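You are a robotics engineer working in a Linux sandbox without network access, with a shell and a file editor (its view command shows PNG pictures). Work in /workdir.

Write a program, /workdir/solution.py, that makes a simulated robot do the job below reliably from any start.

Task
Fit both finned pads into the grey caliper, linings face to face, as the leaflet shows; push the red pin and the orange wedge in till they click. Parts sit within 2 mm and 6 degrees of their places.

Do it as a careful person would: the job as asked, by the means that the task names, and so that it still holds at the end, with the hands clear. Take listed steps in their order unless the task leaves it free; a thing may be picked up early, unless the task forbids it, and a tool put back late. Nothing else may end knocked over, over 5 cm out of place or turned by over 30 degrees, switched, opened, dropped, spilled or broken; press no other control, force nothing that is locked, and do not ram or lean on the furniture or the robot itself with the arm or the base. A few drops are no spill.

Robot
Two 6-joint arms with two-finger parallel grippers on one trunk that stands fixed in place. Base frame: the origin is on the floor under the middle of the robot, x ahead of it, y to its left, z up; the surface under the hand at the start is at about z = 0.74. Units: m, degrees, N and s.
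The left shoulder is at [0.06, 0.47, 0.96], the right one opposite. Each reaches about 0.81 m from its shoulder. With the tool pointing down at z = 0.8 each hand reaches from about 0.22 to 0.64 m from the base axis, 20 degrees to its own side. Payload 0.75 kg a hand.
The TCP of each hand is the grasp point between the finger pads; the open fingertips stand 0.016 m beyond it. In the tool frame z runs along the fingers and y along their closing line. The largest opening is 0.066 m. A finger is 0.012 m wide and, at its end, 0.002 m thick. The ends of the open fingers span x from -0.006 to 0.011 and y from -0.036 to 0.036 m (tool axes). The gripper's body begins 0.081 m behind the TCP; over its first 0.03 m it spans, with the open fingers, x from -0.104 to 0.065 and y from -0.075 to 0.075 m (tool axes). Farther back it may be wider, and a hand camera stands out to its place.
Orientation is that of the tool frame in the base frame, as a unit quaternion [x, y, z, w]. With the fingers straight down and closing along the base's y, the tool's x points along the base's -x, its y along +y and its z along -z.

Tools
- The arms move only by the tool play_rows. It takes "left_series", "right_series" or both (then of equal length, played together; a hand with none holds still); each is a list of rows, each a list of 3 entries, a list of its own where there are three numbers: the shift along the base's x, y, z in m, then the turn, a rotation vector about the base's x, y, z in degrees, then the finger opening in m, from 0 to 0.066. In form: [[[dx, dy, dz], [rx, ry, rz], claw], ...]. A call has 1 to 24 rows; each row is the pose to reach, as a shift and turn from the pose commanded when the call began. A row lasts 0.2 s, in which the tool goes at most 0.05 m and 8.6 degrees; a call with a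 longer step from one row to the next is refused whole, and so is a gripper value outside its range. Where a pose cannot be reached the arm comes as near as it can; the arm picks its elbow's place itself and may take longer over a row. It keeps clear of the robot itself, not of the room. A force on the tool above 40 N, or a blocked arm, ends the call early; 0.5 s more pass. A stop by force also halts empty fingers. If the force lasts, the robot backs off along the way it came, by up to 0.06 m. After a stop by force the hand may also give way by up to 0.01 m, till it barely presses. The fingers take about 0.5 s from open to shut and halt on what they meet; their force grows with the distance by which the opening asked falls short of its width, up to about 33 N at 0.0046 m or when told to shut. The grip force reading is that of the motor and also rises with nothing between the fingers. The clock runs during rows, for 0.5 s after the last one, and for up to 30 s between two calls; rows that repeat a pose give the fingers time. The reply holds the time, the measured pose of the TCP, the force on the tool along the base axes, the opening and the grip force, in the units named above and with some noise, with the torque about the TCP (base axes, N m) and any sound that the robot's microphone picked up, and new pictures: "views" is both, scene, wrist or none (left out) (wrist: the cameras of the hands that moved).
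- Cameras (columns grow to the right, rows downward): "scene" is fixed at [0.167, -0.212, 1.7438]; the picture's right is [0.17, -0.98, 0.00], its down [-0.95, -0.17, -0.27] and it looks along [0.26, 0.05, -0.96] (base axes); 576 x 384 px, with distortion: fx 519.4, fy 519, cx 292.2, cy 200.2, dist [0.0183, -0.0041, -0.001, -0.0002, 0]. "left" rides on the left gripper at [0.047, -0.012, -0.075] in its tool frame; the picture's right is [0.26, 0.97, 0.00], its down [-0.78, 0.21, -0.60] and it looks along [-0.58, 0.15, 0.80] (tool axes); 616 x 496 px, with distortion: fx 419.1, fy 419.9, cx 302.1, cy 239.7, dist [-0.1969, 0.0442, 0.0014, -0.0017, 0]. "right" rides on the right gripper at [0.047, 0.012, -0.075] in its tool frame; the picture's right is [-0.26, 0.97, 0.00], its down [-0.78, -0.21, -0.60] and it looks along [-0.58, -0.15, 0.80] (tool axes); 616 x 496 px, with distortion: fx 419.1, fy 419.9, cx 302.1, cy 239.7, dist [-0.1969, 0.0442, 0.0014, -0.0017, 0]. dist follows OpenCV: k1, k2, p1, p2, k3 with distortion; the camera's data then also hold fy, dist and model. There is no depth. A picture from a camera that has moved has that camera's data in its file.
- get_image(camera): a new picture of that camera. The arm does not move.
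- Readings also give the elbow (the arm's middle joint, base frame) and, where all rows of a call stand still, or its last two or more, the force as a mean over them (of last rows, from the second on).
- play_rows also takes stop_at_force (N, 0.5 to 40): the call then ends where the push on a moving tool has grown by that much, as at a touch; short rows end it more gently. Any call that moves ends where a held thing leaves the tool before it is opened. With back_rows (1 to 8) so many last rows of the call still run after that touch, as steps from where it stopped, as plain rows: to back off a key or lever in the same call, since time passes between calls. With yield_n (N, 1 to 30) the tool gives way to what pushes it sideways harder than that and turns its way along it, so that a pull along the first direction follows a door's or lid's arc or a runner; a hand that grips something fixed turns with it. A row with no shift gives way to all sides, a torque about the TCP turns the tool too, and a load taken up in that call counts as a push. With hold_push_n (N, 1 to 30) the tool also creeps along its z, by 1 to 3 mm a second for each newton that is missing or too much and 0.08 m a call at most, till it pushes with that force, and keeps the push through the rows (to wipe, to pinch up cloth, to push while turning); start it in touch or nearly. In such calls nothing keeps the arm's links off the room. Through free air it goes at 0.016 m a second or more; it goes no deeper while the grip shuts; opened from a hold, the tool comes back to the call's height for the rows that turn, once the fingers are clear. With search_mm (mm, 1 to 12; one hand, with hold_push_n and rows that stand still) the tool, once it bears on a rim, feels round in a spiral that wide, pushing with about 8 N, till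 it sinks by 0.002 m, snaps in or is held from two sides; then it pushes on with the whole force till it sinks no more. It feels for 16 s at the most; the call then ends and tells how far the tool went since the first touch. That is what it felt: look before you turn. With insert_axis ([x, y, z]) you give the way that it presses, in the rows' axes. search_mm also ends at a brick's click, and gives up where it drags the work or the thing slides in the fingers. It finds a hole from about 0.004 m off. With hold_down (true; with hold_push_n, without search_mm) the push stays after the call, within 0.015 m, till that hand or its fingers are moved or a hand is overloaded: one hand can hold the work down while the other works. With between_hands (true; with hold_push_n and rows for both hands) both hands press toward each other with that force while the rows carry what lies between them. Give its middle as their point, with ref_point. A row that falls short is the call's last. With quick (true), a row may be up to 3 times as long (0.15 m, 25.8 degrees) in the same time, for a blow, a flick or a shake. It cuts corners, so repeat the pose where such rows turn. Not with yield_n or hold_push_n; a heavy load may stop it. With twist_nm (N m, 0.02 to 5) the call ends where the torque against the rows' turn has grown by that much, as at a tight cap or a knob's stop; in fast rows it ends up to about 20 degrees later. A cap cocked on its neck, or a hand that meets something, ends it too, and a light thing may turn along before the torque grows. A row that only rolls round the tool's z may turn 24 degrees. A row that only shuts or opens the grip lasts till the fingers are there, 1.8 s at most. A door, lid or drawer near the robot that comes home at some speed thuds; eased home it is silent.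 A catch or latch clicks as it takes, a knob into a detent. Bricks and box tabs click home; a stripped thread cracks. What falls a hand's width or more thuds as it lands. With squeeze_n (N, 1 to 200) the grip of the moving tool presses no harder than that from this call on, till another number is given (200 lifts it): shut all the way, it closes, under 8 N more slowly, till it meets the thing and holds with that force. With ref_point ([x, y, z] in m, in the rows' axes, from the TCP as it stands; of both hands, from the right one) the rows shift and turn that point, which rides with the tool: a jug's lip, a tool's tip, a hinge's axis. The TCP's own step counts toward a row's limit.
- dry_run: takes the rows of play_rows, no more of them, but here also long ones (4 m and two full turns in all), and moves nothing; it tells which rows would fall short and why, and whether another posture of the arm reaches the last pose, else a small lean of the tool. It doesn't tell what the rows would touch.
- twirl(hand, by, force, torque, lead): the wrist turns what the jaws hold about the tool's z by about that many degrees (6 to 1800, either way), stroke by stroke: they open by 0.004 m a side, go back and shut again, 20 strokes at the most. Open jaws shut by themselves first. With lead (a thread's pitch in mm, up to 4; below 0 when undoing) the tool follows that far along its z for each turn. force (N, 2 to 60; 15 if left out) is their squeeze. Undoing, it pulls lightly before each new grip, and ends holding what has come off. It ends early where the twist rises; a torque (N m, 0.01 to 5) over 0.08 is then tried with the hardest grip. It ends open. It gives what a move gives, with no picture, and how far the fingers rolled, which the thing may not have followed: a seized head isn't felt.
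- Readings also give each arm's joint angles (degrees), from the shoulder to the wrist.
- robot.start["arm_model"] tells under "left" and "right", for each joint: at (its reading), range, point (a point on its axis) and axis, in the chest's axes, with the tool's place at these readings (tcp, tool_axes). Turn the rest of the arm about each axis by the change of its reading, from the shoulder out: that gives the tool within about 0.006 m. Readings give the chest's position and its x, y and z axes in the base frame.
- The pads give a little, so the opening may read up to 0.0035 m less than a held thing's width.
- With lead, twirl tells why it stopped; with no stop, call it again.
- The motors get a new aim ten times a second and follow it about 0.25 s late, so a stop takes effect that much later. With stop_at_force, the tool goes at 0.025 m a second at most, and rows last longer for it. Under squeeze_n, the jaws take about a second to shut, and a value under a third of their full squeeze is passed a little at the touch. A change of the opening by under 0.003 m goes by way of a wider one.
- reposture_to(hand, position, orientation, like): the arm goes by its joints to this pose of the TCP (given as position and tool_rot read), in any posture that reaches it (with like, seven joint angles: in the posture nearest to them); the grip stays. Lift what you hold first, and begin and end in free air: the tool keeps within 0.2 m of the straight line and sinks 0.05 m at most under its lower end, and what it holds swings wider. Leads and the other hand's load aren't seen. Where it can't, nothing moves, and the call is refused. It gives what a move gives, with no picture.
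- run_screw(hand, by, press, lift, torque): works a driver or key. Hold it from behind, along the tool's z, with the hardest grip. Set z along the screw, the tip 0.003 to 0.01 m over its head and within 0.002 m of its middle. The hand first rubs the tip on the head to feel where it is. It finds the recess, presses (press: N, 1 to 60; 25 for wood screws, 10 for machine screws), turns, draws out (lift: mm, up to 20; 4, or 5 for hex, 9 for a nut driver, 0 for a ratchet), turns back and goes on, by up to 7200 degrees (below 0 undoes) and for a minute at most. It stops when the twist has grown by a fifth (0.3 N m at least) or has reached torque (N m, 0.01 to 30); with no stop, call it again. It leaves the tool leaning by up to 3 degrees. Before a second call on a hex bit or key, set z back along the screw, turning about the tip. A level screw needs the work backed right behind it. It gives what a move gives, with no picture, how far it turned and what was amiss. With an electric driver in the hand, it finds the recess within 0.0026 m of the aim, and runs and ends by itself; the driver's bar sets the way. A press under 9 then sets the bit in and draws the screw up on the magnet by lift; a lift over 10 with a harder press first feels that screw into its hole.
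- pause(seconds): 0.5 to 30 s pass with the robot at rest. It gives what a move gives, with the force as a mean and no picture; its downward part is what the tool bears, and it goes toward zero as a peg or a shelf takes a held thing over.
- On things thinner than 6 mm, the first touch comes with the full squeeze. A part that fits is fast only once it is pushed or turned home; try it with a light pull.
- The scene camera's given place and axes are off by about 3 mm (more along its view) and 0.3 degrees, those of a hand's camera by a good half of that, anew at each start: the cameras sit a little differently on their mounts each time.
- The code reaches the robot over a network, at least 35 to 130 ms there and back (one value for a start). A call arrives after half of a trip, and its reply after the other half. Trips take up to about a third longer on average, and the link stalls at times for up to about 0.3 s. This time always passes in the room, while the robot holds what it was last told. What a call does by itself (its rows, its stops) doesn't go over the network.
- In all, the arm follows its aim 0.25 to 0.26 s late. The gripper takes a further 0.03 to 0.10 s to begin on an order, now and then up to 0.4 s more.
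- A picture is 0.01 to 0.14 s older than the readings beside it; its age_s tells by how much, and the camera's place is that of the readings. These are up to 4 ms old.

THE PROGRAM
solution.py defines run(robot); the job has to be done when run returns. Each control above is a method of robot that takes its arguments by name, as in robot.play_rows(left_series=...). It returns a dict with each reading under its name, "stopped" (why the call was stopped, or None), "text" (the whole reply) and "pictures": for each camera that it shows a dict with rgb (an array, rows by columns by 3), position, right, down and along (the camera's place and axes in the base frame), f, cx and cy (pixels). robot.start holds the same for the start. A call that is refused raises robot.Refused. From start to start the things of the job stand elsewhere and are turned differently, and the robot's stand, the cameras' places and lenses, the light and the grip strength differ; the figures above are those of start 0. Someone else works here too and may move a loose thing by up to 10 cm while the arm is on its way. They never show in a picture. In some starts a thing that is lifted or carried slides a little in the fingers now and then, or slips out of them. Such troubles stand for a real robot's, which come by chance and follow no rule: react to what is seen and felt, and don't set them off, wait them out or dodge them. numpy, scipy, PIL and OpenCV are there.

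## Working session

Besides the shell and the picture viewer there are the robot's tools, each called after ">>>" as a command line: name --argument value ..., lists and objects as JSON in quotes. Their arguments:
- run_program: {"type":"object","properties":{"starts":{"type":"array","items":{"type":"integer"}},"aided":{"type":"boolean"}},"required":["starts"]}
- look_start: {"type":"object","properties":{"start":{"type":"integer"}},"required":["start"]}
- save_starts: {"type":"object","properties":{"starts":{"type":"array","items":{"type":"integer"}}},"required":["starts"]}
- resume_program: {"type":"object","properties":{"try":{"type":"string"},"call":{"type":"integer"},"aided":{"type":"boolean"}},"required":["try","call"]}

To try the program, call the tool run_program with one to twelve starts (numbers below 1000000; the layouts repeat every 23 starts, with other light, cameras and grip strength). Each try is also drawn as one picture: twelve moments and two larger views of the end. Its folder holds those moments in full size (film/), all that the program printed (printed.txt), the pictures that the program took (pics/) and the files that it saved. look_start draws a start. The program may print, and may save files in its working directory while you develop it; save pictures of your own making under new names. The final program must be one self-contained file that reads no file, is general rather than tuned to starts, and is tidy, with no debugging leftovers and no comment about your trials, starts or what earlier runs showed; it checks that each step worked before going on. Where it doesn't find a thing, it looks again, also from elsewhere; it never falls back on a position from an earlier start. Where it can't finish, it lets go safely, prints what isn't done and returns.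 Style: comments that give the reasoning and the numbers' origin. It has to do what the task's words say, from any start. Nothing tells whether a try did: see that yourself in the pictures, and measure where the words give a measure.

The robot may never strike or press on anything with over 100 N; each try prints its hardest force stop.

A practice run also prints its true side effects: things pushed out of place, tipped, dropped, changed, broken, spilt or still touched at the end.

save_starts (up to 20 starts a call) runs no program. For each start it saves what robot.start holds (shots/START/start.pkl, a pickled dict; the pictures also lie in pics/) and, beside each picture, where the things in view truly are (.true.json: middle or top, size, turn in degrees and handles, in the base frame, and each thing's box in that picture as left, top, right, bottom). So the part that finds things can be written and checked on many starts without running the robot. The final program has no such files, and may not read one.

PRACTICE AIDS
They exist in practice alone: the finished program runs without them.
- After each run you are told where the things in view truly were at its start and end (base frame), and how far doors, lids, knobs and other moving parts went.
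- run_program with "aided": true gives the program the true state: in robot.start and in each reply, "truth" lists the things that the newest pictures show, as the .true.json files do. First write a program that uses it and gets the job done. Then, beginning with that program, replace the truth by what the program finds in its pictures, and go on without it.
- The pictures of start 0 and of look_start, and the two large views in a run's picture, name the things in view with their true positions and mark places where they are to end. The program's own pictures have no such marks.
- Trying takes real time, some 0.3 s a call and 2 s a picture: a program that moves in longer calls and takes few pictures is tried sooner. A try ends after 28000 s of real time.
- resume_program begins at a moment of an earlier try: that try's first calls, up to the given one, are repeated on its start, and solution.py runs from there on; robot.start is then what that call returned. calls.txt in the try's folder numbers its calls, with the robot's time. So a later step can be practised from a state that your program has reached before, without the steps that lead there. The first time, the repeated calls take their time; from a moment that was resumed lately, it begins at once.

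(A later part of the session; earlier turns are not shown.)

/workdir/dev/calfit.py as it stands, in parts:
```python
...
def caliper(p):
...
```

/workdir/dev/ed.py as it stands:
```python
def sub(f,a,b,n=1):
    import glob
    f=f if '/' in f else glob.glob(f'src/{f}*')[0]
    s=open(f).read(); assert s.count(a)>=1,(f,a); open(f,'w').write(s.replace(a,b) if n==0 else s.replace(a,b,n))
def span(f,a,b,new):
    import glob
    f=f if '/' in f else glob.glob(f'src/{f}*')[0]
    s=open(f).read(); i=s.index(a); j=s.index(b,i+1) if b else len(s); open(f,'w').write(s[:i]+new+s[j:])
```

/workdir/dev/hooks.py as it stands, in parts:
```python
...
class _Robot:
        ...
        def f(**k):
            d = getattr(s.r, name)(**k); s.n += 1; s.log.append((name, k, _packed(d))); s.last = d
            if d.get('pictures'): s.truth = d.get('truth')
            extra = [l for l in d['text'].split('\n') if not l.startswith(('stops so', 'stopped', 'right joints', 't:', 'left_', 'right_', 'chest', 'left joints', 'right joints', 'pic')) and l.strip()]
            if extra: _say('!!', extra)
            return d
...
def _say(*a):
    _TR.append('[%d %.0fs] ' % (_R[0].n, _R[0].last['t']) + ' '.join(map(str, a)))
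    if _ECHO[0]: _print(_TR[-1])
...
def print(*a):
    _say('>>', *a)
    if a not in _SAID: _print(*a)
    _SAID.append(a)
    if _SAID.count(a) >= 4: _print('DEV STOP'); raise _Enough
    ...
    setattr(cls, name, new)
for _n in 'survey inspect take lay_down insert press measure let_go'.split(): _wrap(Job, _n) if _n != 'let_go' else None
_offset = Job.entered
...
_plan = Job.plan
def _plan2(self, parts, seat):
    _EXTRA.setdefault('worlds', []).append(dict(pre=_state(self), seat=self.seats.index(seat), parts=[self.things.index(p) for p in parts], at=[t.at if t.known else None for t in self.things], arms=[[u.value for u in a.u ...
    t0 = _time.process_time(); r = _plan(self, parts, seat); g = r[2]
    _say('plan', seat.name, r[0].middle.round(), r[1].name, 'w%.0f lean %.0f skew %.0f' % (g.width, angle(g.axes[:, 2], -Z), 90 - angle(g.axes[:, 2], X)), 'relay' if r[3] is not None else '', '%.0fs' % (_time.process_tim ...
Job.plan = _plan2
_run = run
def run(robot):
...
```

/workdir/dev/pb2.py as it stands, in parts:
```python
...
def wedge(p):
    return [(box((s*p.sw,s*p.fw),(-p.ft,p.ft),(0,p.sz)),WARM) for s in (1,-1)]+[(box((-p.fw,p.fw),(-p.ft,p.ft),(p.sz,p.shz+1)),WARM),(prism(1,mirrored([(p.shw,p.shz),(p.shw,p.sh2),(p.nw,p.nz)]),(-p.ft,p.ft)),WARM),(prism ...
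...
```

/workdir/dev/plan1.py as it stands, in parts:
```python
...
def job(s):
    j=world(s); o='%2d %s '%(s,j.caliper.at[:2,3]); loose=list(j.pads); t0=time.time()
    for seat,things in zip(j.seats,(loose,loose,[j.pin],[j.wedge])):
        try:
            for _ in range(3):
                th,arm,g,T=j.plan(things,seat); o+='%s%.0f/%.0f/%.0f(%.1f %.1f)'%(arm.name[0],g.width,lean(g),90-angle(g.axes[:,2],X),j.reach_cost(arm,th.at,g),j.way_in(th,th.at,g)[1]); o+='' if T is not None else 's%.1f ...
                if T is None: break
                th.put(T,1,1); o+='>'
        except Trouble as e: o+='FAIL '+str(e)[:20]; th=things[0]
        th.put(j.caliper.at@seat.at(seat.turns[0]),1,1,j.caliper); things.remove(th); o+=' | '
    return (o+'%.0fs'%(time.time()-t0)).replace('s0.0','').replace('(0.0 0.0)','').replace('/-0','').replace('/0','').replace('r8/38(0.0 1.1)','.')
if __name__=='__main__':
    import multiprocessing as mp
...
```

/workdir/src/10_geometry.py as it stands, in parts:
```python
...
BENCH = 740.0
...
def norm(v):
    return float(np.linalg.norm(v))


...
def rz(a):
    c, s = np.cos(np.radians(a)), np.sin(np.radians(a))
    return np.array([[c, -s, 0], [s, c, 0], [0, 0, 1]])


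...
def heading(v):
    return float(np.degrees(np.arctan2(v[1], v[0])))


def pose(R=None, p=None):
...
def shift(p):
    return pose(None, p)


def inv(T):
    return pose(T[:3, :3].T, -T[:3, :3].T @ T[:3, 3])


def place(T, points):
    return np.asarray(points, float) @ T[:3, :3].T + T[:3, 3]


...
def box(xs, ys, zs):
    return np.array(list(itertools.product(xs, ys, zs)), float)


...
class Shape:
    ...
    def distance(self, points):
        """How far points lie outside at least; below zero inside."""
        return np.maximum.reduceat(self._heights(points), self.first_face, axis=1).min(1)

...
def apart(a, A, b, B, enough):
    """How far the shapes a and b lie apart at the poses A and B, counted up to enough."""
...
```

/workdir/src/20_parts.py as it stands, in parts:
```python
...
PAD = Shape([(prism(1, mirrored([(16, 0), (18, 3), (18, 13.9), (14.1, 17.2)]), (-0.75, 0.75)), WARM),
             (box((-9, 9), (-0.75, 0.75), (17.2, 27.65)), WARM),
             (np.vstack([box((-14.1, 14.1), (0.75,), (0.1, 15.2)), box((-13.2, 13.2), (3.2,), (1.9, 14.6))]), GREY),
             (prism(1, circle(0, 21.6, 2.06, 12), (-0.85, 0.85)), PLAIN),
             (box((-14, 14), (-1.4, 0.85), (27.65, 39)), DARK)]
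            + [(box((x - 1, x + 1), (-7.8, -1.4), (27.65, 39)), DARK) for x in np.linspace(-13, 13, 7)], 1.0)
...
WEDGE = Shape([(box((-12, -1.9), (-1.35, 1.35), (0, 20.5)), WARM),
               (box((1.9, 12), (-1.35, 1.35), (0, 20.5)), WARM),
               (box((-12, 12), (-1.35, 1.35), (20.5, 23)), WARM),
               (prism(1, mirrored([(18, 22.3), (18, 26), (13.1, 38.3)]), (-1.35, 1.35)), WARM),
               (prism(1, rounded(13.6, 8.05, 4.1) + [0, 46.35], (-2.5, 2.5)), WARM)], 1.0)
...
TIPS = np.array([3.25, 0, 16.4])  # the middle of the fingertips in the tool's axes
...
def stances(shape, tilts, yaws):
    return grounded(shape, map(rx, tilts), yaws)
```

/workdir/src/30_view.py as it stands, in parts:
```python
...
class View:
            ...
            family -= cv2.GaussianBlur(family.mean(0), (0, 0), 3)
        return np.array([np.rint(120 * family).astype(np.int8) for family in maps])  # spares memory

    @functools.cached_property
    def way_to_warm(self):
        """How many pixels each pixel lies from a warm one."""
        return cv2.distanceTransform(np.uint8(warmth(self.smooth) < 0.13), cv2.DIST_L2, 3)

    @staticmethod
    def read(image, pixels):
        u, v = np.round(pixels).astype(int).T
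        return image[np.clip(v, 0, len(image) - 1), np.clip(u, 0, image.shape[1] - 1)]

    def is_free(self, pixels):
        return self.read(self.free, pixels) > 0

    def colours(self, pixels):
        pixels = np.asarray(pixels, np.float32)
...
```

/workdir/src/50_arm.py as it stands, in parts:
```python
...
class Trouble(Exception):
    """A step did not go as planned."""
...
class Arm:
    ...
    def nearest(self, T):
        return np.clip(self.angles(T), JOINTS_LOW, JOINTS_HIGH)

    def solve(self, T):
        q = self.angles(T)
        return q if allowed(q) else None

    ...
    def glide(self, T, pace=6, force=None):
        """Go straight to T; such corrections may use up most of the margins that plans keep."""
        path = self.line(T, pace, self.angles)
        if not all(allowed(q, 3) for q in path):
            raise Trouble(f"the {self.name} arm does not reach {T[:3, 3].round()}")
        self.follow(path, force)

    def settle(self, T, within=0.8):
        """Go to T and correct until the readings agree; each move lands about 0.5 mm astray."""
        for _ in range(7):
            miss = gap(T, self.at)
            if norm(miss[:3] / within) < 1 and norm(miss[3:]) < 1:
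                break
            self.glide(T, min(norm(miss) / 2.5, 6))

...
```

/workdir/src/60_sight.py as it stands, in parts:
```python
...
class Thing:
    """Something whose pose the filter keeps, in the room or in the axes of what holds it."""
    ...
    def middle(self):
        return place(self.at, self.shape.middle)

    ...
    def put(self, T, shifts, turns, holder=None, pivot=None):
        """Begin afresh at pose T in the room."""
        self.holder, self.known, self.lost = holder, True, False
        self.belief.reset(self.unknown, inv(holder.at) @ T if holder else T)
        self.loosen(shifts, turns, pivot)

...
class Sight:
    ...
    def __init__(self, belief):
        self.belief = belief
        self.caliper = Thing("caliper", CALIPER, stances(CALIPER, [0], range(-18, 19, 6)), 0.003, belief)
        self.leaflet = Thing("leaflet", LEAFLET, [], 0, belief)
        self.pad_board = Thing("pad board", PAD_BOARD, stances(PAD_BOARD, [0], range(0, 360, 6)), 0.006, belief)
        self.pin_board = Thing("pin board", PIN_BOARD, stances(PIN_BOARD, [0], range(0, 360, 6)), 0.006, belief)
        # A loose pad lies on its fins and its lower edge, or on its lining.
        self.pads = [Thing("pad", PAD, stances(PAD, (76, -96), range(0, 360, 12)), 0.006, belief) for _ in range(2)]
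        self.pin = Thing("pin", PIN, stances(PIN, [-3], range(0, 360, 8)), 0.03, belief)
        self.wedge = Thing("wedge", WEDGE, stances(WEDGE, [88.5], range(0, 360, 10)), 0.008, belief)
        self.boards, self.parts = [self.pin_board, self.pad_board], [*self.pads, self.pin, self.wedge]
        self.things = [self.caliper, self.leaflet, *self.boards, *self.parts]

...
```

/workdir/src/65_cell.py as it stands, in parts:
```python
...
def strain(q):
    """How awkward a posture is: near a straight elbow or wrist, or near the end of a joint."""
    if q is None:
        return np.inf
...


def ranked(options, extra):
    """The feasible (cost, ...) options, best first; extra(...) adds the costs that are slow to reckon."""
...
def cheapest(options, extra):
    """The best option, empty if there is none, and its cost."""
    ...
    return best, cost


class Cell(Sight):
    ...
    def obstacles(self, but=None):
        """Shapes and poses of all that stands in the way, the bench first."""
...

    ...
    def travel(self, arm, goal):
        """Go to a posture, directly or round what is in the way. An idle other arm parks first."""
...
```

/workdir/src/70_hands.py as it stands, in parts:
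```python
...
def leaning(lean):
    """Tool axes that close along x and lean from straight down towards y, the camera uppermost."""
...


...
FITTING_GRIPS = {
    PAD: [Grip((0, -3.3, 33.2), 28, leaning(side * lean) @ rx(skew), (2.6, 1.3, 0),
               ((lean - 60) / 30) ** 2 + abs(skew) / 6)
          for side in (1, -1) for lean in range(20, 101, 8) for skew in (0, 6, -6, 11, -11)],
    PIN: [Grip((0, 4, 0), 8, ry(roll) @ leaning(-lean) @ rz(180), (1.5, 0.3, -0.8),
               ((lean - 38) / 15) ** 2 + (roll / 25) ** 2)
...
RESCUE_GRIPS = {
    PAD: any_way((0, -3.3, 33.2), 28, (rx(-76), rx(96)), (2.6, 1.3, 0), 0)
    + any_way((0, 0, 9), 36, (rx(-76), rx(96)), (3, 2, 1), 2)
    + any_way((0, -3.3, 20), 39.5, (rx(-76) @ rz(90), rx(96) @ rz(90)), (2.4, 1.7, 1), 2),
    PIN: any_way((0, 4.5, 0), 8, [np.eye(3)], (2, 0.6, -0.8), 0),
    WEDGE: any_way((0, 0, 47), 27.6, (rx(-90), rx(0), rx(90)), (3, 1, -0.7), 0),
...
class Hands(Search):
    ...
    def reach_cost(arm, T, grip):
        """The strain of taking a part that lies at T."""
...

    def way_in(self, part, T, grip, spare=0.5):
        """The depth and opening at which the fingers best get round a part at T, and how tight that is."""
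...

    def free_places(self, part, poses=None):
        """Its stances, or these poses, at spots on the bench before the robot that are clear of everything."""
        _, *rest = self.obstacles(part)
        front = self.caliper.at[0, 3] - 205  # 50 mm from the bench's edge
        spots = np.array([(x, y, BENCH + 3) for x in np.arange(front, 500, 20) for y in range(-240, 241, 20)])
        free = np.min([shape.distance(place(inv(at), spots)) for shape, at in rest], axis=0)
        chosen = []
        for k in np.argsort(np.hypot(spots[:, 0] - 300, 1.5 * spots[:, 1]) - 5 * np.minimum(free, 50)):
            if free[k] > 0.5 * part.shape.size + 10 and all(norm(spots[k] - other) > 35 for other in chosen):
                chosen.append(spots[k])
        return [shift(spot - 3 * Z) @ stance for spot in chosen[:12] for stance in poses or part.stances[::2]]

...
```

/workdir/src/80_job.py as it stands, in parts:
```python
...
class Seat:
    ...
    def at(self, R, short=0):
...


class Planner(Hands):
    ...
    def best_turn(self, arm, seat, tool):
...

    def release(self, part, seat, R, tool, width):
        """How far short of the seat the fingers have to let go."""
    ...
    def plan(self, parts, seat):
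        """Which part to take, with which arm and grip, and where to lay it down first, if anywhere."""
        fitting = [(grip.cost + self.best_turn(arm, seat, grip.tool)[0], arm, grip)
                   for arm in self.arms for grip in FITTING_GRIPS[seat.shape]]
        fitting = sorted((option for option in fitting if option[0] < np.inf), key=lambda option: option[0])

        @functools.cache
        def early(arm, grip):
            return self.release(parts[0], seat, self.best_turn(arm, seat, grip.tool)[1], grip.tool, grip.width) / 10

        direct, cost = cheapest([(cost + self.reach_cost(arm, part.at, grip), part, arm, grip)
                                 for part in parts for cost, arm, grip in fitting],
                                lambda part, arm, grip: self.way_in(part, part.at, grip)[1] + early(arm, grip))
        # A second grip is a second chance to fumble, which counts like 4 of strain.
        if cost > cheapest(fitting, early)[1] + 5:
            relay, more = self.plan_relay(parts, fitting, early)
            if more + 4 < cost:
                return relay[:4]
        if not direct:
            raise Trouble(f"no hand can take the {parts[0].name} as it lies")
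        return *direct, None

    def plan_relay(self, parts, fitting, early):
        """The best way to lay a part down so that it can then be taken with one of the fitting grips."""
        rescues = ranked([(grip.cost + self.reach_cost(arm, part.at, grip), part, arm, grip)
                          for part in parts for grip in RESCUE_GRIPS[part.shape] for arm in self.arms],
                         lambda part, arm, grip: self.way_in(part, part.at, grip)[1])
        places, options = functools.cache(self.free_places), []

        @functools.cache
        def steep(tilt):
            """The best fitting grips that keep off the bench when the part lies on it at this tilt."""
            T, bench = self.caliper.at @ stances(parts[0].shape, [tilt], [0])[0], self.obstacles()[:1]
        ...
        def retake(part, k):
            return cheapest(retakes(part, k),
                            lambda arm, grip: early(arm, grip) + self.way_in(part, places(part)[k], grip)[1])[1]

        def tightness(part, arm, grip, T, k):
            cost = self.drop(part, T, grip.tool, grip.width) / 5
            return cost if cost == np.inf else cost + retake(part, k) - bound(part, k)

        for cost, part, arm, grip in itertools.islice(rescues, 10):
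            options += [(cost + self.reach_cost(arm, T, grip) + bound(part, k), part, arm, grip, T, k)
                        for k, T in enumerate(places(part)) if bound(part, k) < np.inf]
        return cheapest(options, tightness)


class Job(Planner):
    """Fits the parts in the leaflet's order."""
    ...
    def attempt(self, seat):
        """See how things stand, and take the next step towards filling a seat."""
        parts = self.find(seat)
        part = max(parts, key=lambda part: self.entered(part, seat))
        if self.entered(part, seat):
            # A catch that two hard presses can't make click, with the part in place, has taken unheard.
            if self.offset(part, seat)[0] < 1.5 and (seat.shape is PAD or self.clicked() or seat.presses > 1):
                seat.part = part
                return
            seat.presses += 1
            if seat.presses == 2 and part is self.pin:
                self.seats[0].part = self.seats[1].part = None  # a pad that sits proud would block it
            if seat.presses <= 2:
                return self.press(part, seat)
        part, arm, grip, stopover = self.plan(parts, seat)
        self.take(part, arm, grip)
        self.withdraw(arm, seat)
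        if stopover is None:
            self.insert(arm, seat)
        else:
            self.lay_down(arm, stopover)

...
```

```bash
cd /workdir && cat > dev/plan3.py <<'E'
import plan1
from plan1 import *
CAL=[world(s).caliper.at for s in range(23)]
def world(s):
    d=np.random.default_rng(s); U=d.uniform; j=Job(R); C=CAL[d.integers(23)]; j.caliper.put(C,1,1)
    j.leaflet.put(C@pose(rz(U(-12,12)),[U(78,130),U(-110,110),0]),1,1)
    def drop(t,f,g):
        while 1:
            T=C@f()
            if min(apart(t.shape,T,*o,30) for o in j.obstacles(t)[1:])>g and place(inv(C)@T,t.shape.corners)[:,0].min()>-240: return t.put(T,1,1)
    drop(j.pad_board,lambda:pose(rz(U(-35,35)),[U(-160,-10),U(40,200),0]) if U()<.4 else shift([-50,135,0]),10)
    drop(j.pin_board,lambda:pose(rz(U(-38,38)),[U(-160,15),U(-195,-50),0]),10)
    j.pin.put(j.pin_board.at@shift([-35,-21.3,26]),1,1); j.wedge.put(j.pin_board.at@shift([35,0,12]),1,1)
    for p in j.pads: drop(p,lambda:shift([U(-190,80),U(-240,240),0])@stances(PAD,[76],[U(0,360)])[0],.5)
    return j
plan1.world=world
if __name__=='__main__':
    import multiprocessing as mp
    a=[int(a) for a in sys.argv[1:]]
    for r in mp.Pool(2).imap(job,range(*a) if os.environ.get('RANGE') else a): print(r,flush=True)
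E
time RANGE=1 timeout 550 python3 dev/plan3.py 100 300 > /tmp/p3; grep -c . /tmp/p3; grep FAIL /tmp/p3 | cut -c1-200
```

```text
148
115 [450. -20.] FAIL no hand can take the | FAIL no hand can take the | . | r28/42 | 4s
127 [500.  80.] l28/60 | FAIL no hand can take the | r8/47/-11(0.0 0.7)s0.1 | l28/26 | 2s
135 [ 500. -120.] r28/86>l28/68/11(0.0 1.0)s0.9 | FAIL no hand can take the | . | r28/42 | 6s
136 [500. 130.] l40/76(0.0 0.3)>l28/44 | FAIL no hand can take the | r8/24(0.0 1.1)s1.5 | l28/18 | 9s
161 [500. 130.] l28/44 | l28/76>r28/68/-11(0.0 1.0)s2.8 | r8/45(1.0 0.9)s1.0 | FAIL no hand can take the | 13s
179 [500. 130.] l28/44 | l28/76>r28/68/-11(0.0 1.0)s2.8 | r8/52(0.0 0.7)s0.4 | FAIL no hand can take the | 14s
206 [450. -20.] l28/44 | FAIL no hand can take the | r8/38/-27(0.1 1.1) | r28/34(0.0 0.2) | 3s
213 [450.  30.] r28/66>l28/44 | FAIL no hand can take the | r8/38(0.2 1.1) | r28/42 | 9s
215 [450.  80.] l28/68 | FAIL no hand can take the | r8/40/12(0.7 1.0) | r28/37/16(0.4 0.0)s0.1 | 2s
233 [450. -20.] l28/44 | FAIL no hand can take the | . | r28/42 | 3s
234 [ 500. -120.] l28/68/11(0.0 1.0)s0.9 | FAIL no hand can take the | r8/24(0.0 1.1) | r28/26 | 2s
241 [ 500. -120.] r28/76>l28/68/11(0.0 1.0)s0.9 | FAIL no hand can take the | . | r28/42 | 4s
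242 [ 500. -120.] r28/76>l28/68/11(0.0 1.0)s0.9 | FAIL no hand can take the | . | r28/42 | 7s
243 [ 450. -120.] r28/76>l28/68 | FAIL no hand can take the | r8/40/12(0.3 1.0) | r28/26 | 7s
247 [450. -70.] l28/44(0.4 0.0)s0.2 | FAIL no hand can take the | r8/34/-13(0.1 1.2) | r28/42/-6 | 2s
real	9m10.015s
user	0m1.113s
sys	0m0.110s
```

```bash
cd /workdir; cat > dev/top.py <<'E'
from plan3 import *
def top(j,label,extra=()):
    im=np.full((300,400,3),200,'uint8'); c=j.caliper.at[:2,3]
    f=lambda P:np.round(np.c_[200-(P[:,1]-c[1])*.7,110-(P[:,0]-c[0])*.7]).astype('int32')
    for t,col in zip(j.things,[(60,60,90),(255,255,255),(190,150,90),(210,170,110),(200,60,30),(200,60,30),(255,0,0),(255,128,0)]):
        cv2.fillConvexPoly(im,cv2.convexHull(f(place(t.at,t.shape.corners))),col)
        if t.shape is PAD: cv2.fillConvexPoly(im,cv2.convexHull(f(place(t.at,PAD.corners[PAD.corners[:,2]>27]))),(0,0,0))
    cv2.putText(im,'%s %s'%(label,c),(2,294),0,.5,(0,0,255)); return im
if __name__=='__main__': out([top(world(int(s)),s) for s in sys.argv[1:]],4)
E
python3 dev/top.py 115 127 135 136 161 179 206 213 215 233 234 241 242 243 247
```

```text
(no output)
```

View /workdir/v/a.png

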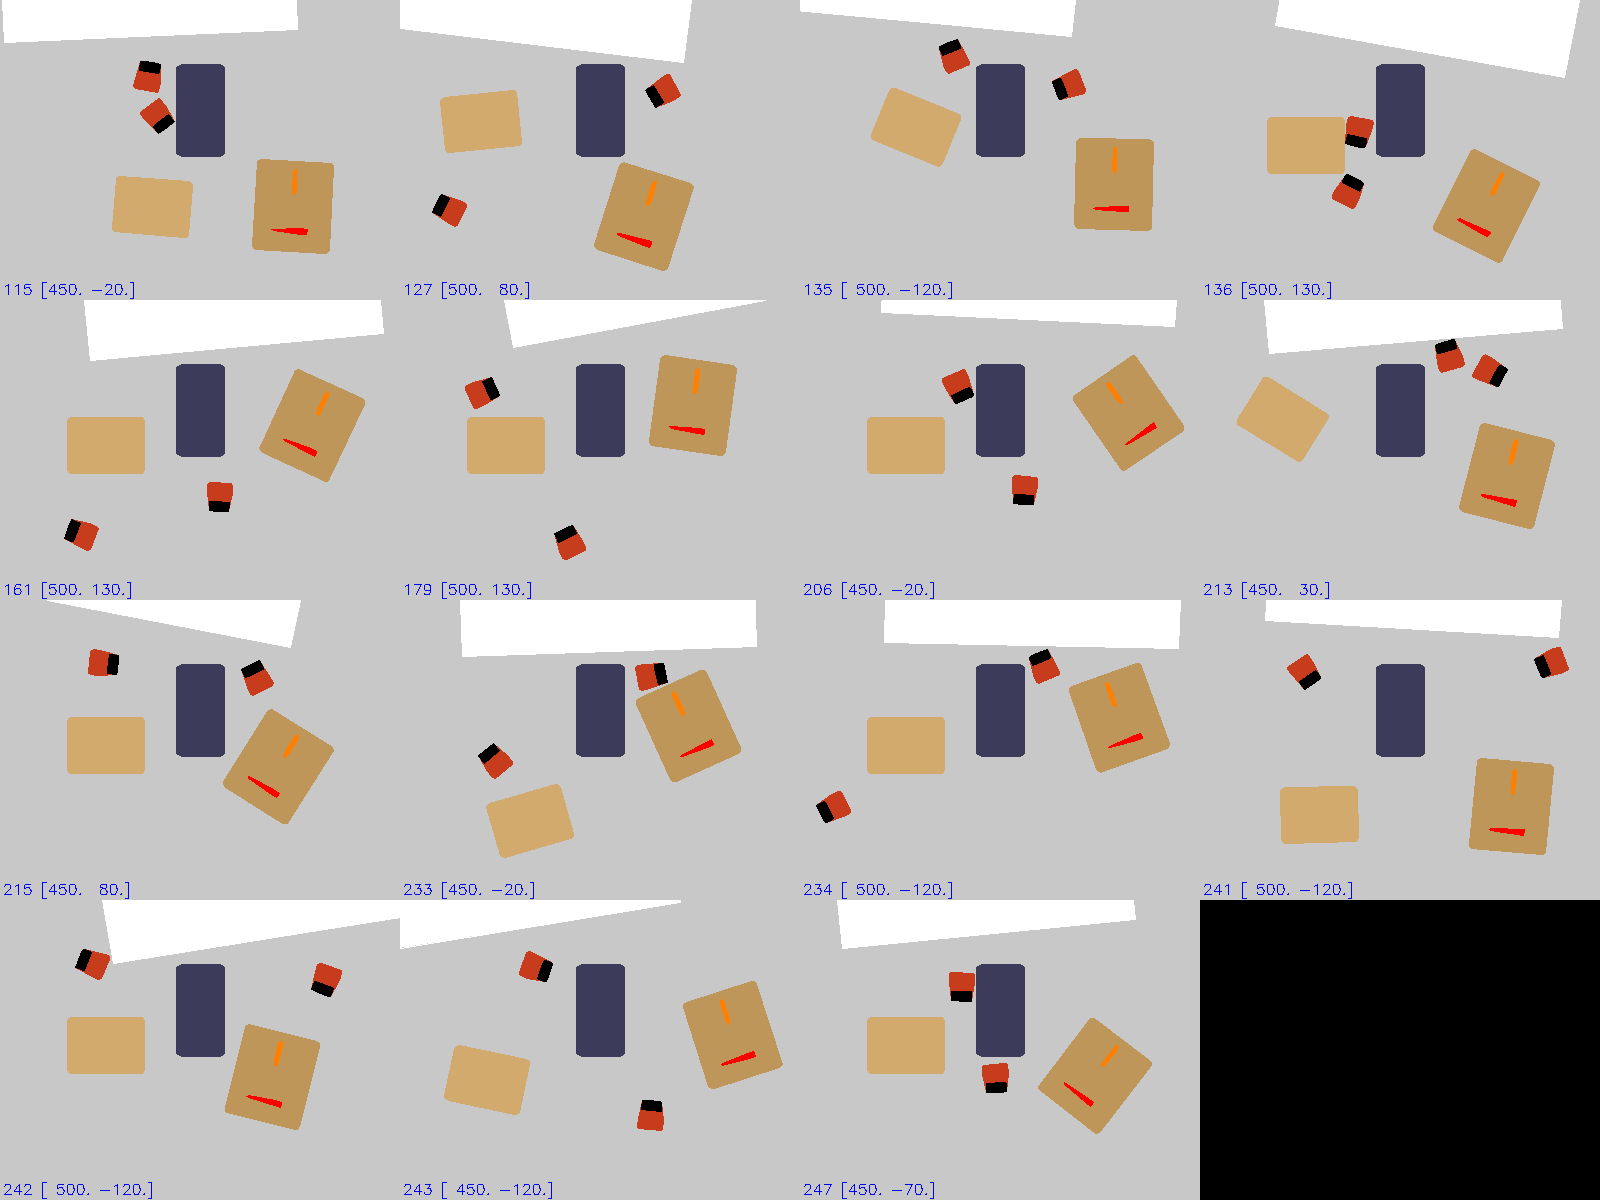

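```bash
cd /workdir && cat > dev/t1.py <<'E'
from plan3 import *
def one(s):
    j=world(s); o=f'{s} '
    for part in (j.pads if s not in(161,179) else [j.wedge]):
        opts=[(g.cost+j.reach_cost(a,part.at,g),part,a,g) for g in RESCUE_GRIPS[part.shape] for a in j.arms]
        n=sum(c[0]<np.inf for c in opts)
        r=list(ranked(opts,lambda part,a,g:j.way_in(part,part.at,g)[1]))
        o+=f' | {part.middle[:2].round()} reach {n} free {len(r)} '+' '.join('%s%.0f(%.0f)'%(a.name[0],g.width,c) for c,_,a,g in r[:3])
    return o
import multiprocessing as mp
for r in mp.Pool(2).imap(one,[115,127,135,136,161,179,206,213,215,233,234,241,242,243,247]): print(r)
E
python3 dev/t1.py
```

```text
115  | [442.  41.] reach 227 free 0  | [498.  55.] reach 173 free 0 
127  | [358. 295.] reach 313 free 54 l28(0) l28(0) l28(0) | [527.  -9.] reach 80 free 0 
135  | [577. -53.] reach 53 free 0  | [ 536. -218.] reach 213 free 30 r28(0) r28(0) r28(0)
136  | [469. 190.] reach 241 free 0  | [384. 204.] reach 253 free 23 l40(2) l40(2) l36(2)
161  | [510. -44.] reach 90 free 56 r28(0) r28(0) r28(1)
179  | [542.  -7.] reach 107 free 38 r28(1) r28(1) r28(2)
206  | [484.  40.] reach 190 free 0  | [336. -54.] reach 324 free 52 r28(0) r28(0) r28(0)
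213  | [528. -39.] reach 117 free 0  | [506. -98.] reach 158 free 30 r28(0) r28(0) r28(0)
215  | [497.  -0.] reach 130 free 0  | [517. 219.] reach 255 free 35 l28(0) l28(0) l28(0)
233  | [378. 131.] reach 320 free 56 l28(0) l28(0) l28(0) | [500. -92.] reach 183 free 0 
234  | [ 563. -182.] reach 135 free 0  | [361. 118.] reach 267 free 46 l28(0) l28(0) l28(0)
241  | [555.  17.] reach 58 free 0  | [ 568. -336.] reach 241 free 34 r28(0) r28(0) r28(0)
242  | [ 544. -299.] reach 257 free 45 r28(0) r28(0) r28(0) | [567.  34.] reach 34 free 0 
243  | [511. -28.] reach 136 free 0  | [ 300. -192.] reach 277 free 52 r28(0) r28(0) r28(0)
247  | [484. -15.] reach 210 free 0  | [353. -63.] reach 316 free 40 r28(0) r28(0) r28(0)
```

```bash
cd /workdir && python3 - <<'E'
exec(open('dev/ed.py').read())
span('70','    def free_places(','    def drop(','''    def openness(self, part, spots):
        """How far spots on the bench are from all but this part, and how handy they are for both arms."""
        _, *rest = self.obstacles(part)
        points = np.c_[spots[:, :2], np.full(len(spots), BENCH + 3)]
        free = np.min([shape.distance(place(inv(at), points)) for shape, at in rest], axis=0)
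        free[spots[:, 0] < self.caliper.at[0, 3] - 210] = 0  # within 45 mm of the bench's edge
        return free, 5 * np.minimum(free, 50) - np.hypot(spots[:, 0] - 300, 1.5 * spots[:, 1])

    def free_places(self, part, poses=None):
        """Its stances, or these poses, at spots on the bench before the robot that are clear of everything."""
        spots = box(np.arange(self.caliper.at[0, 3] - 205, 500, 20), range(-240, 241, 20), [BENCH])
        (free, handy), chosen = self.openness(part, spots), []
        for k in np.argsort(-handy):
            if free[k] > 0.5 * part.shape.size + 10 and all(norm(spots[k] - other) > 35 for other in chosen):
                chosen.append(spots[k])
        return [shift(spot) @ stance for spot in chosen[:12] for stance in poses or part.stances[::2]]

''')
sub('70','''    @staticmethod
    def let_go(arm):''','''    def plan_drag(self, parts):
        """A part, an arm, the tool's pose on top of the part, and the step that best takes it into the open."""
        steps = np.array([length * rz(way) @ X for length in (35, 70, 105) for way in range(0, 360, 15)])
        options = []
        for part in parts:
            _, *rest = self.obstacles(part)

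            def room(step):
                return min(apart(part.shape, shift(step) @ part.at, *other, 3) for other in rest)

            free, handy = self.openness(part, part.middle + steps)
            goals = [(-handy[k] / 40, step) for k, step in enumerate(steps)
                     if free[k] > 0 and all(room(t * step) > room(0 * X) - 1 for t in np.linspace(0.1, 1, 10))]
            for arm, yaw, lean, roll in itertools.product(self.arms, range(0, 360, 20), (15, 30, 45), range(0, 360, 45)):
                T = pose(rz(yaw) @ leaning(lean) @ rz(roll), part.middle + 5 * Z) @ shift(-TIPS)
                cost = strain(arm.solve(T)) + lean / 30
                if cost < np.inf and self.room(T, 0, rest, 3) > 2:
                    options += [(cost + more, part, arm, T, step) for more, step in goals]

        def hindrance(part, arm, T, step):
            ways, rest = [shift(t * step) @ T for t in np.linspace(1, 0, 8)], self.obstacles(part)[1:]
            return strain(arm.solve(ways[0])) if all(self.room(at, 0, rest, 3) > 2 for at in ways) else np.inf

        return cheapest(options, hindrance)[0]

    def drag(self, part, arm, T, step):
        """Slide a part over the bench under the shut fingertips, which hold it better than the bench does."""
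        arm.opening = 0
        self.travel(arm, arm.nearest(shift(25 * Z) @ T))
        for _ in range(3):
            T = shift(-self.room(T, 0, [(part.shape, part.at)], 4) * Z) @ T
        arm.settle(shift(4 * Z) @ T, 1.5)
        arm.glide(T, 2, -4 * Z)
        part.put(shift(step) @ part.at, 5, 10)
        arm.glide(shift(step) @ T, 4, -4 * Z)
        self.let_go(arm)

    @staticmethod
    def let_go(arm):''')
sub('80','''        if not direct:
            raise Trouble(f"no hand can take the {parts[0].name} as it lies")
        return *direct, None
''','''        return direct and [*direct, None]
''')
sub('80','''        part, arm, grip, stopover = self.plan(parts, seat)
''','''        plan = self.plan(parts, seat)
        if not plan:
            plan = self.plan_drag([part for part in parts if part.middle[2] < BENCH + 22])
            if not plan:
                raise Trouble(f"no hand can take the {part.name} as it lies")
            return self.drag(*plan)
        part, arm, grip, stopover = plan
''')
span('80','        rescues = ranked(','        @functools.cache\n        def retakes','''        shape, bench = parts[0].shape, self.obstacles()[:1]
        places, options = functools.cache(self.free_places), []

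        def rescue(part, arm, grip):
            lying = [self.caliper.at @ shift(5 * Z) @ T @ grip.tool for T in (part.stances[0], part.stances[-1])]
            flat = any(self.room(T, grip.width + 8, bench, 1) > 0.5 for T in lying)
            return self.way_in(part, part.at, grip)[1] if flat else np.inf

        @functools.cache
        def steep(tilt):
            """The best fitting grips that keep off the bench when the part lies on it at this tilt."""
            T = self.caliper.at @ stances(shape, [tilt], [0])[0]
            return [(cost, arm, grip) for cost, arm, grip in fitting
                    if self.room(T @ grip.at(grip.depths[-1]), grip.width + 5, bench, 2) > 1][:10]

''')
sub('80','''        for cost, part, arm, grip in itertools.islice(rescues, 10):''','''        rescues = [(grip.cost + self.reach_cost(arm, part.at, grip), part, arm, grip)
                   for part in parts for grip in RESCUE_GRIPS[shape] for arm in self.arms]
        for cost, part, arm, grip in itertools.islice(ranked(rescues, rescue), 10):''')
s=open('dev/plan1.py').read()
s=s.replace("for _ in range(3):\n                th,arm,g,T=j.plan(things,seat);","for _ in range(5):\n                p=j.plan(things,seat)\n                if not p:\n                    p=j.plan_drag([t for t in things if t.middle[2]<762])\n                    if not p: raise Trouble('nodrag')\n                    p[0].put(shift(p[3])@p[0].at,1,1); o+='DRAG%s%s '%(p[1].name[0],p[3][:2].round()); continue\n                th,arm,g,T=p;")
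open('dev/plan1.py','w').write(s)
s=open('dev/hooks.py').read()
s=s.replace("r = _plan(self, parts, seat); g = r[2]\n","r = _plan(self, parts, seat)\n    if not r: _say('NO PLAN'); return r\n    g = r[2]\n").replace("insert press measure","insert drag press measure")
open('dev/hooks.py','w').write(s)
E
time python3 dev/plan3.py 115 127 135 136 161 179 206 213 215 233 234 241 242 243 247; cat dev/build.py dev/sum.sh
```

```text
115 [450. -20.] DRAGl[-25.  25.] l28/116(0.7 0.7)>l28/44 | DRAGl[-68.  18.] l28/106(0.0 1.0)>r28/60 | . | r28/42 | 16s
127 [500.  80.] l28/60 | DRAGr[-68. -18.] r28/68/-11(0.6 1.9) | r8/47/-11(0.0 0.7)s0.1 | l28/26 | 2s
135 [ 500. -120.] r28/86>l28/68/11(0.0 1.0)s0.9 | FAIL nodrag | . | r28/42 | 7s
136 [500. 130.] l40/76(0.0 0.3)>l28/44 | DRAGl[-105.    0.] l28/66>r28/68/-11(0.0 1.0)s2.8 | r8/24(0.0 1.1)s1.5 | l28/18 | 13s
161 [500. 130.] l28/44 | l28/76>r28/68/-11(0.0 1.0)s2.8 | r8/45(1.0 0.9)s1.0 | FAIL nodrag | 11s
179 [500. 130.] l28/44 | l28/76>r28/68/-11(0.0 1.0)s2.8 | r8/52(0.0 0.7)s0.4 | FAIL nodrag | 9s
206 [450. -20.] l28/44 | DRAGl[ 9. 34.] l40/76/10(0.0 0.6)>r28/60 | r8/38/-27(0.1 1.1) | r28/34(0.0 0.2) | 8s
213 [450.  30.] r28/66>l28/44 | DRAGr[-30. -18.] r28/86/8(0.2 0.7)>r28/60 | r8/38(0.2 1.1) | r28/42 | 14s
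215 [450.  80.] l28/68 | DRAGr[-18. -68.] r28/86>r28/60 | r8/40/12(0.7 1.0) | r28/37/16(0.4 0.0)s0.1 | 7s
233 [450. -20.] l28/44 | DRAGr[ 18. -30.] r40/76/10(0.0 0.6)>r28/60 | . | r28/42 | 10s
234 [ 500. -120.] l28/68/11(0.0 1.0)s0.9 | DRAGr[-105.    0.] r28/96(0.0 3.2)>r28/60 | r8/24(0.0 1.1) | r28/26 | 11s
241 [ 500. -120.] r28/76>l28/68/11(0.0 1.0)s0.9 | DRAGl[-105.    0.] r28/60 | . | r28/42 | 6s
242 [ 500. -120.] r28/76>l28/68/11(0.0 1.0)s0.9 | DRAGl[-25.  25.] l28/76/-15(1.5 2.5)>r28/60 | . | r28/42 | 13s
243 [ 450. -120.] r28/76>l28/68 | DRAGl[-68.  18.] r28/68/11(0.0 1.8) | r8/40/12(0.3 1.0) | r28/26 | 10s
247 [450. -70.] l28/44(0.4 0.0)s0.2 | DRAGl[ 9. 34.] l28/47/8(0.0 5.1)>r28/60 | r8/34/-13(0.1 1.2) | r28/42/-6 | 11s
import sys,glob
fs=sorted(glob.glob('src/*.py'))+[f'dev/{a}.py' for a in sys.argv[1:]]
s=''.join(open(f).read().strip('\n')+'\n\n\n' for f in fs).rstrip('\n')+'\n'
compile(s,'solution.py','exec'); open('solution.py','w').write(s); print(s.count('\n'),'lines')
#!/bin/bash
# sum.sh RUN : one line of events per start
for d in runs/$(printf %03d $1)_start*; do echo -n "${d#*start}: "; awk '
/ survey/{printf "SURVEY "} / plan /{printf "%s%s ", ($0~/left/?"l":"r"), ($0~/relay/?"R":"")} / lay_down/{printf "lay "} / insert /{printf "<%s> ", $NF; pend=0}
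/ push .* [0-9]*N miss/{p=$0} /entered False/{f++; if(f%2)printf "x"} / press /{printf "press "} /STOPPED/{printf "STOP "} /heard/{printf "%s ", substr($NF,1,4)} /NOT SEEN/{printf "?%s ",$6}
/Trouble/{printf "T%s] ", $1} /end; cpu/{printf "| %s %s\n",$2,$NF}' $d/trace.txt; done
real	1m20.322s
user	2m24.896s
sys	0m0.197s
```

```bash
cd /workdir && cat > dev/t1.py <<'E'
from plan3 import *
j=world(161); seat=j.seats[3]; part=j.wedge
for s_,p in zip(j.seats,j.parts[:3]): p.put(j.caliper.at@s_.at(s_.turns[0]),1,1,j.caliper)
fit=[(g.cost+j.best_turn(a,seat,g.tool)[0],a,g) for a in j.arms for g in FITTING_GRIPS[WEDGE]]
fit=sorted([f for f in fit if f[0]<np.inf],key=lambda f:f[0])
print(len(fit),sorted({(a.name[0],round(lean(g))) for c,a,g in fit}))
T=j.caliper.at@part.stances[0]; bench=j.obstacles()[:1]
st=[(c,a,g) for c,a,g in fit if j.room(T@g.at(g.depths[-1]),g.width+5,bench,2)>1]
print([(round(c,1),a.name[0],round(lean(g))) for c,a,g in st])
P=j.free_places(part); print(len(P))
for c,a,g in st[:10]:
    rc=[j.reach_cost(a,T,g) for T in P]; k=np.argmin(rc); print(round(lean(g)),min(rc),j.way_in(part,P[k],g),j.release(part,seat,j.best_turn(a,seat,g.tool)[1],g.tool,g.width))
E
python3 dev/t1.py
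```

```text
180 [('l', 10), ('l', 12), ('l', 15), ('l', 18), ('l', 19), ('l', 21), ('l', 24), ('l', 26), ('l', 27), ('l', 28), ('l', 30), ('l', 34), ('l', 36), ('l', 37), ('l', 42), ('l', 43), ('l', 44), ('l', 50), ('l', 51), ('l', 52), ('l', 58), ('l', 59), ('l', 66), ('l', 67), ('l', 74), ('l', 75), ('l', 82), ('l', 90), ('r', 51), ('r', 52), ('r', 58), ('r', 59), ('r', 66), ('r', 67), ('r', 74), ('r', 75), ('r', 82)]
[(np.float64(1.1), 'l', 66), (np.float64(2.1), 'l', 74), (np.float64(3.4), 'l', 82), (np.float64(5.1), 'l', 90), (np.float64(6.3), 'l', 90), (np.float64(6.3), 'l', 90)]
216
66 0.0 ([-0.7, 38.6], 1.48) 0
74 0.0 ([1, 38.6], 0.8) 0
82 0.0 ([1, 38.6], 0.8) 0
90 0.0 ([1, 38.6], 0.8) inf
90 0.0 ([-0.7, 38.6], 1.48) inf
90 0.0 ([-0.7, 38.6], 1.48) 8
```

```bash
cd /workdir && python3 - <<'E'
exec(open('dev/ed.py').read())
sub('60','''        self.wedge = Thing("wedge", WEDGE, stances(WEDGE, [88.5], range(0, 360, 10)), 0.008, belief)
''','''        # The wedge looks alike on either face, so the two share the yaws between them.
        faces = stances(WEDGE, [88.5], range(0, 360, 20)) + stances(WEDGE, [-88.5], range(10, 360, 20))
        self.wedge = Thing("wedge", WEDGE, faces, 0.008, belief)
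''')
sub('70','''        return [shift(spot) @ stance for spot in chosen[:12] for stance in poses or part.stances[::2]]''','''        poses = poses or part.stances[::len(part.stances) // 30]
        return [shift(spot) @ T for spot in chosen[:12] for T in poses]''')
sub('70','(15, 30, 45), range(0, 360, 45))','(15, 30, 45, 60), range(0, 360, 45))')
E
python3 dev/plan3.py 135 161 179
cat > dev/tdrag.py <<'E'
_plan3 = Job.plan; _N = [0]
def _plan4(self, parts, seat):
    _N[0] += 1
    for p in parts: _print('at', p.middle.round(), 'yaw %.0f tilt %.0f' % (heading(p.at[:, 0]), 90 - heading(p.at[2, 1:])))
    if _N[0] > 4: raise _Enough
Job.plan = _plan4
_drag = Job.drag
def _drag2(self, part, arm, T, step):
    _print('drag', part.middle.round(), '->', (part.middle + step).round(), arm.name, 'z', T[:3, 2].round(1)); _drag(self, part, arm, T, step)
Job.drag = _drag2
_pd = Job.plan_drag
Job.plan_drag = lambda self, parts: _pd(self, [parts[_N[0] % len(parts)]])
E
python3 dev/build.py hooks tdrag
```

```text
135 [ 500. -120.] r28/86>l28/68/11(0.0 1.0)s0.9 | FAIL nodrag | . | r28/42 | 8s
161 [500. 130.] l28/44 | l28/76>r28/68/-11(0.0 1.0)s2.8 | r8/45(1.0 0.9)s1.0 | r28/50(0.1 0.0)>l28/58(0.0 1.5) | 15s
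179 [500. 130.] l28/44 | l28/76>r28/68/-11(0.0 1.0)s2.8 | r8/52(0.0 0.7)s0.4 | r28/50>l28/66(0.3 1.5) | 14s
2047 lines
```

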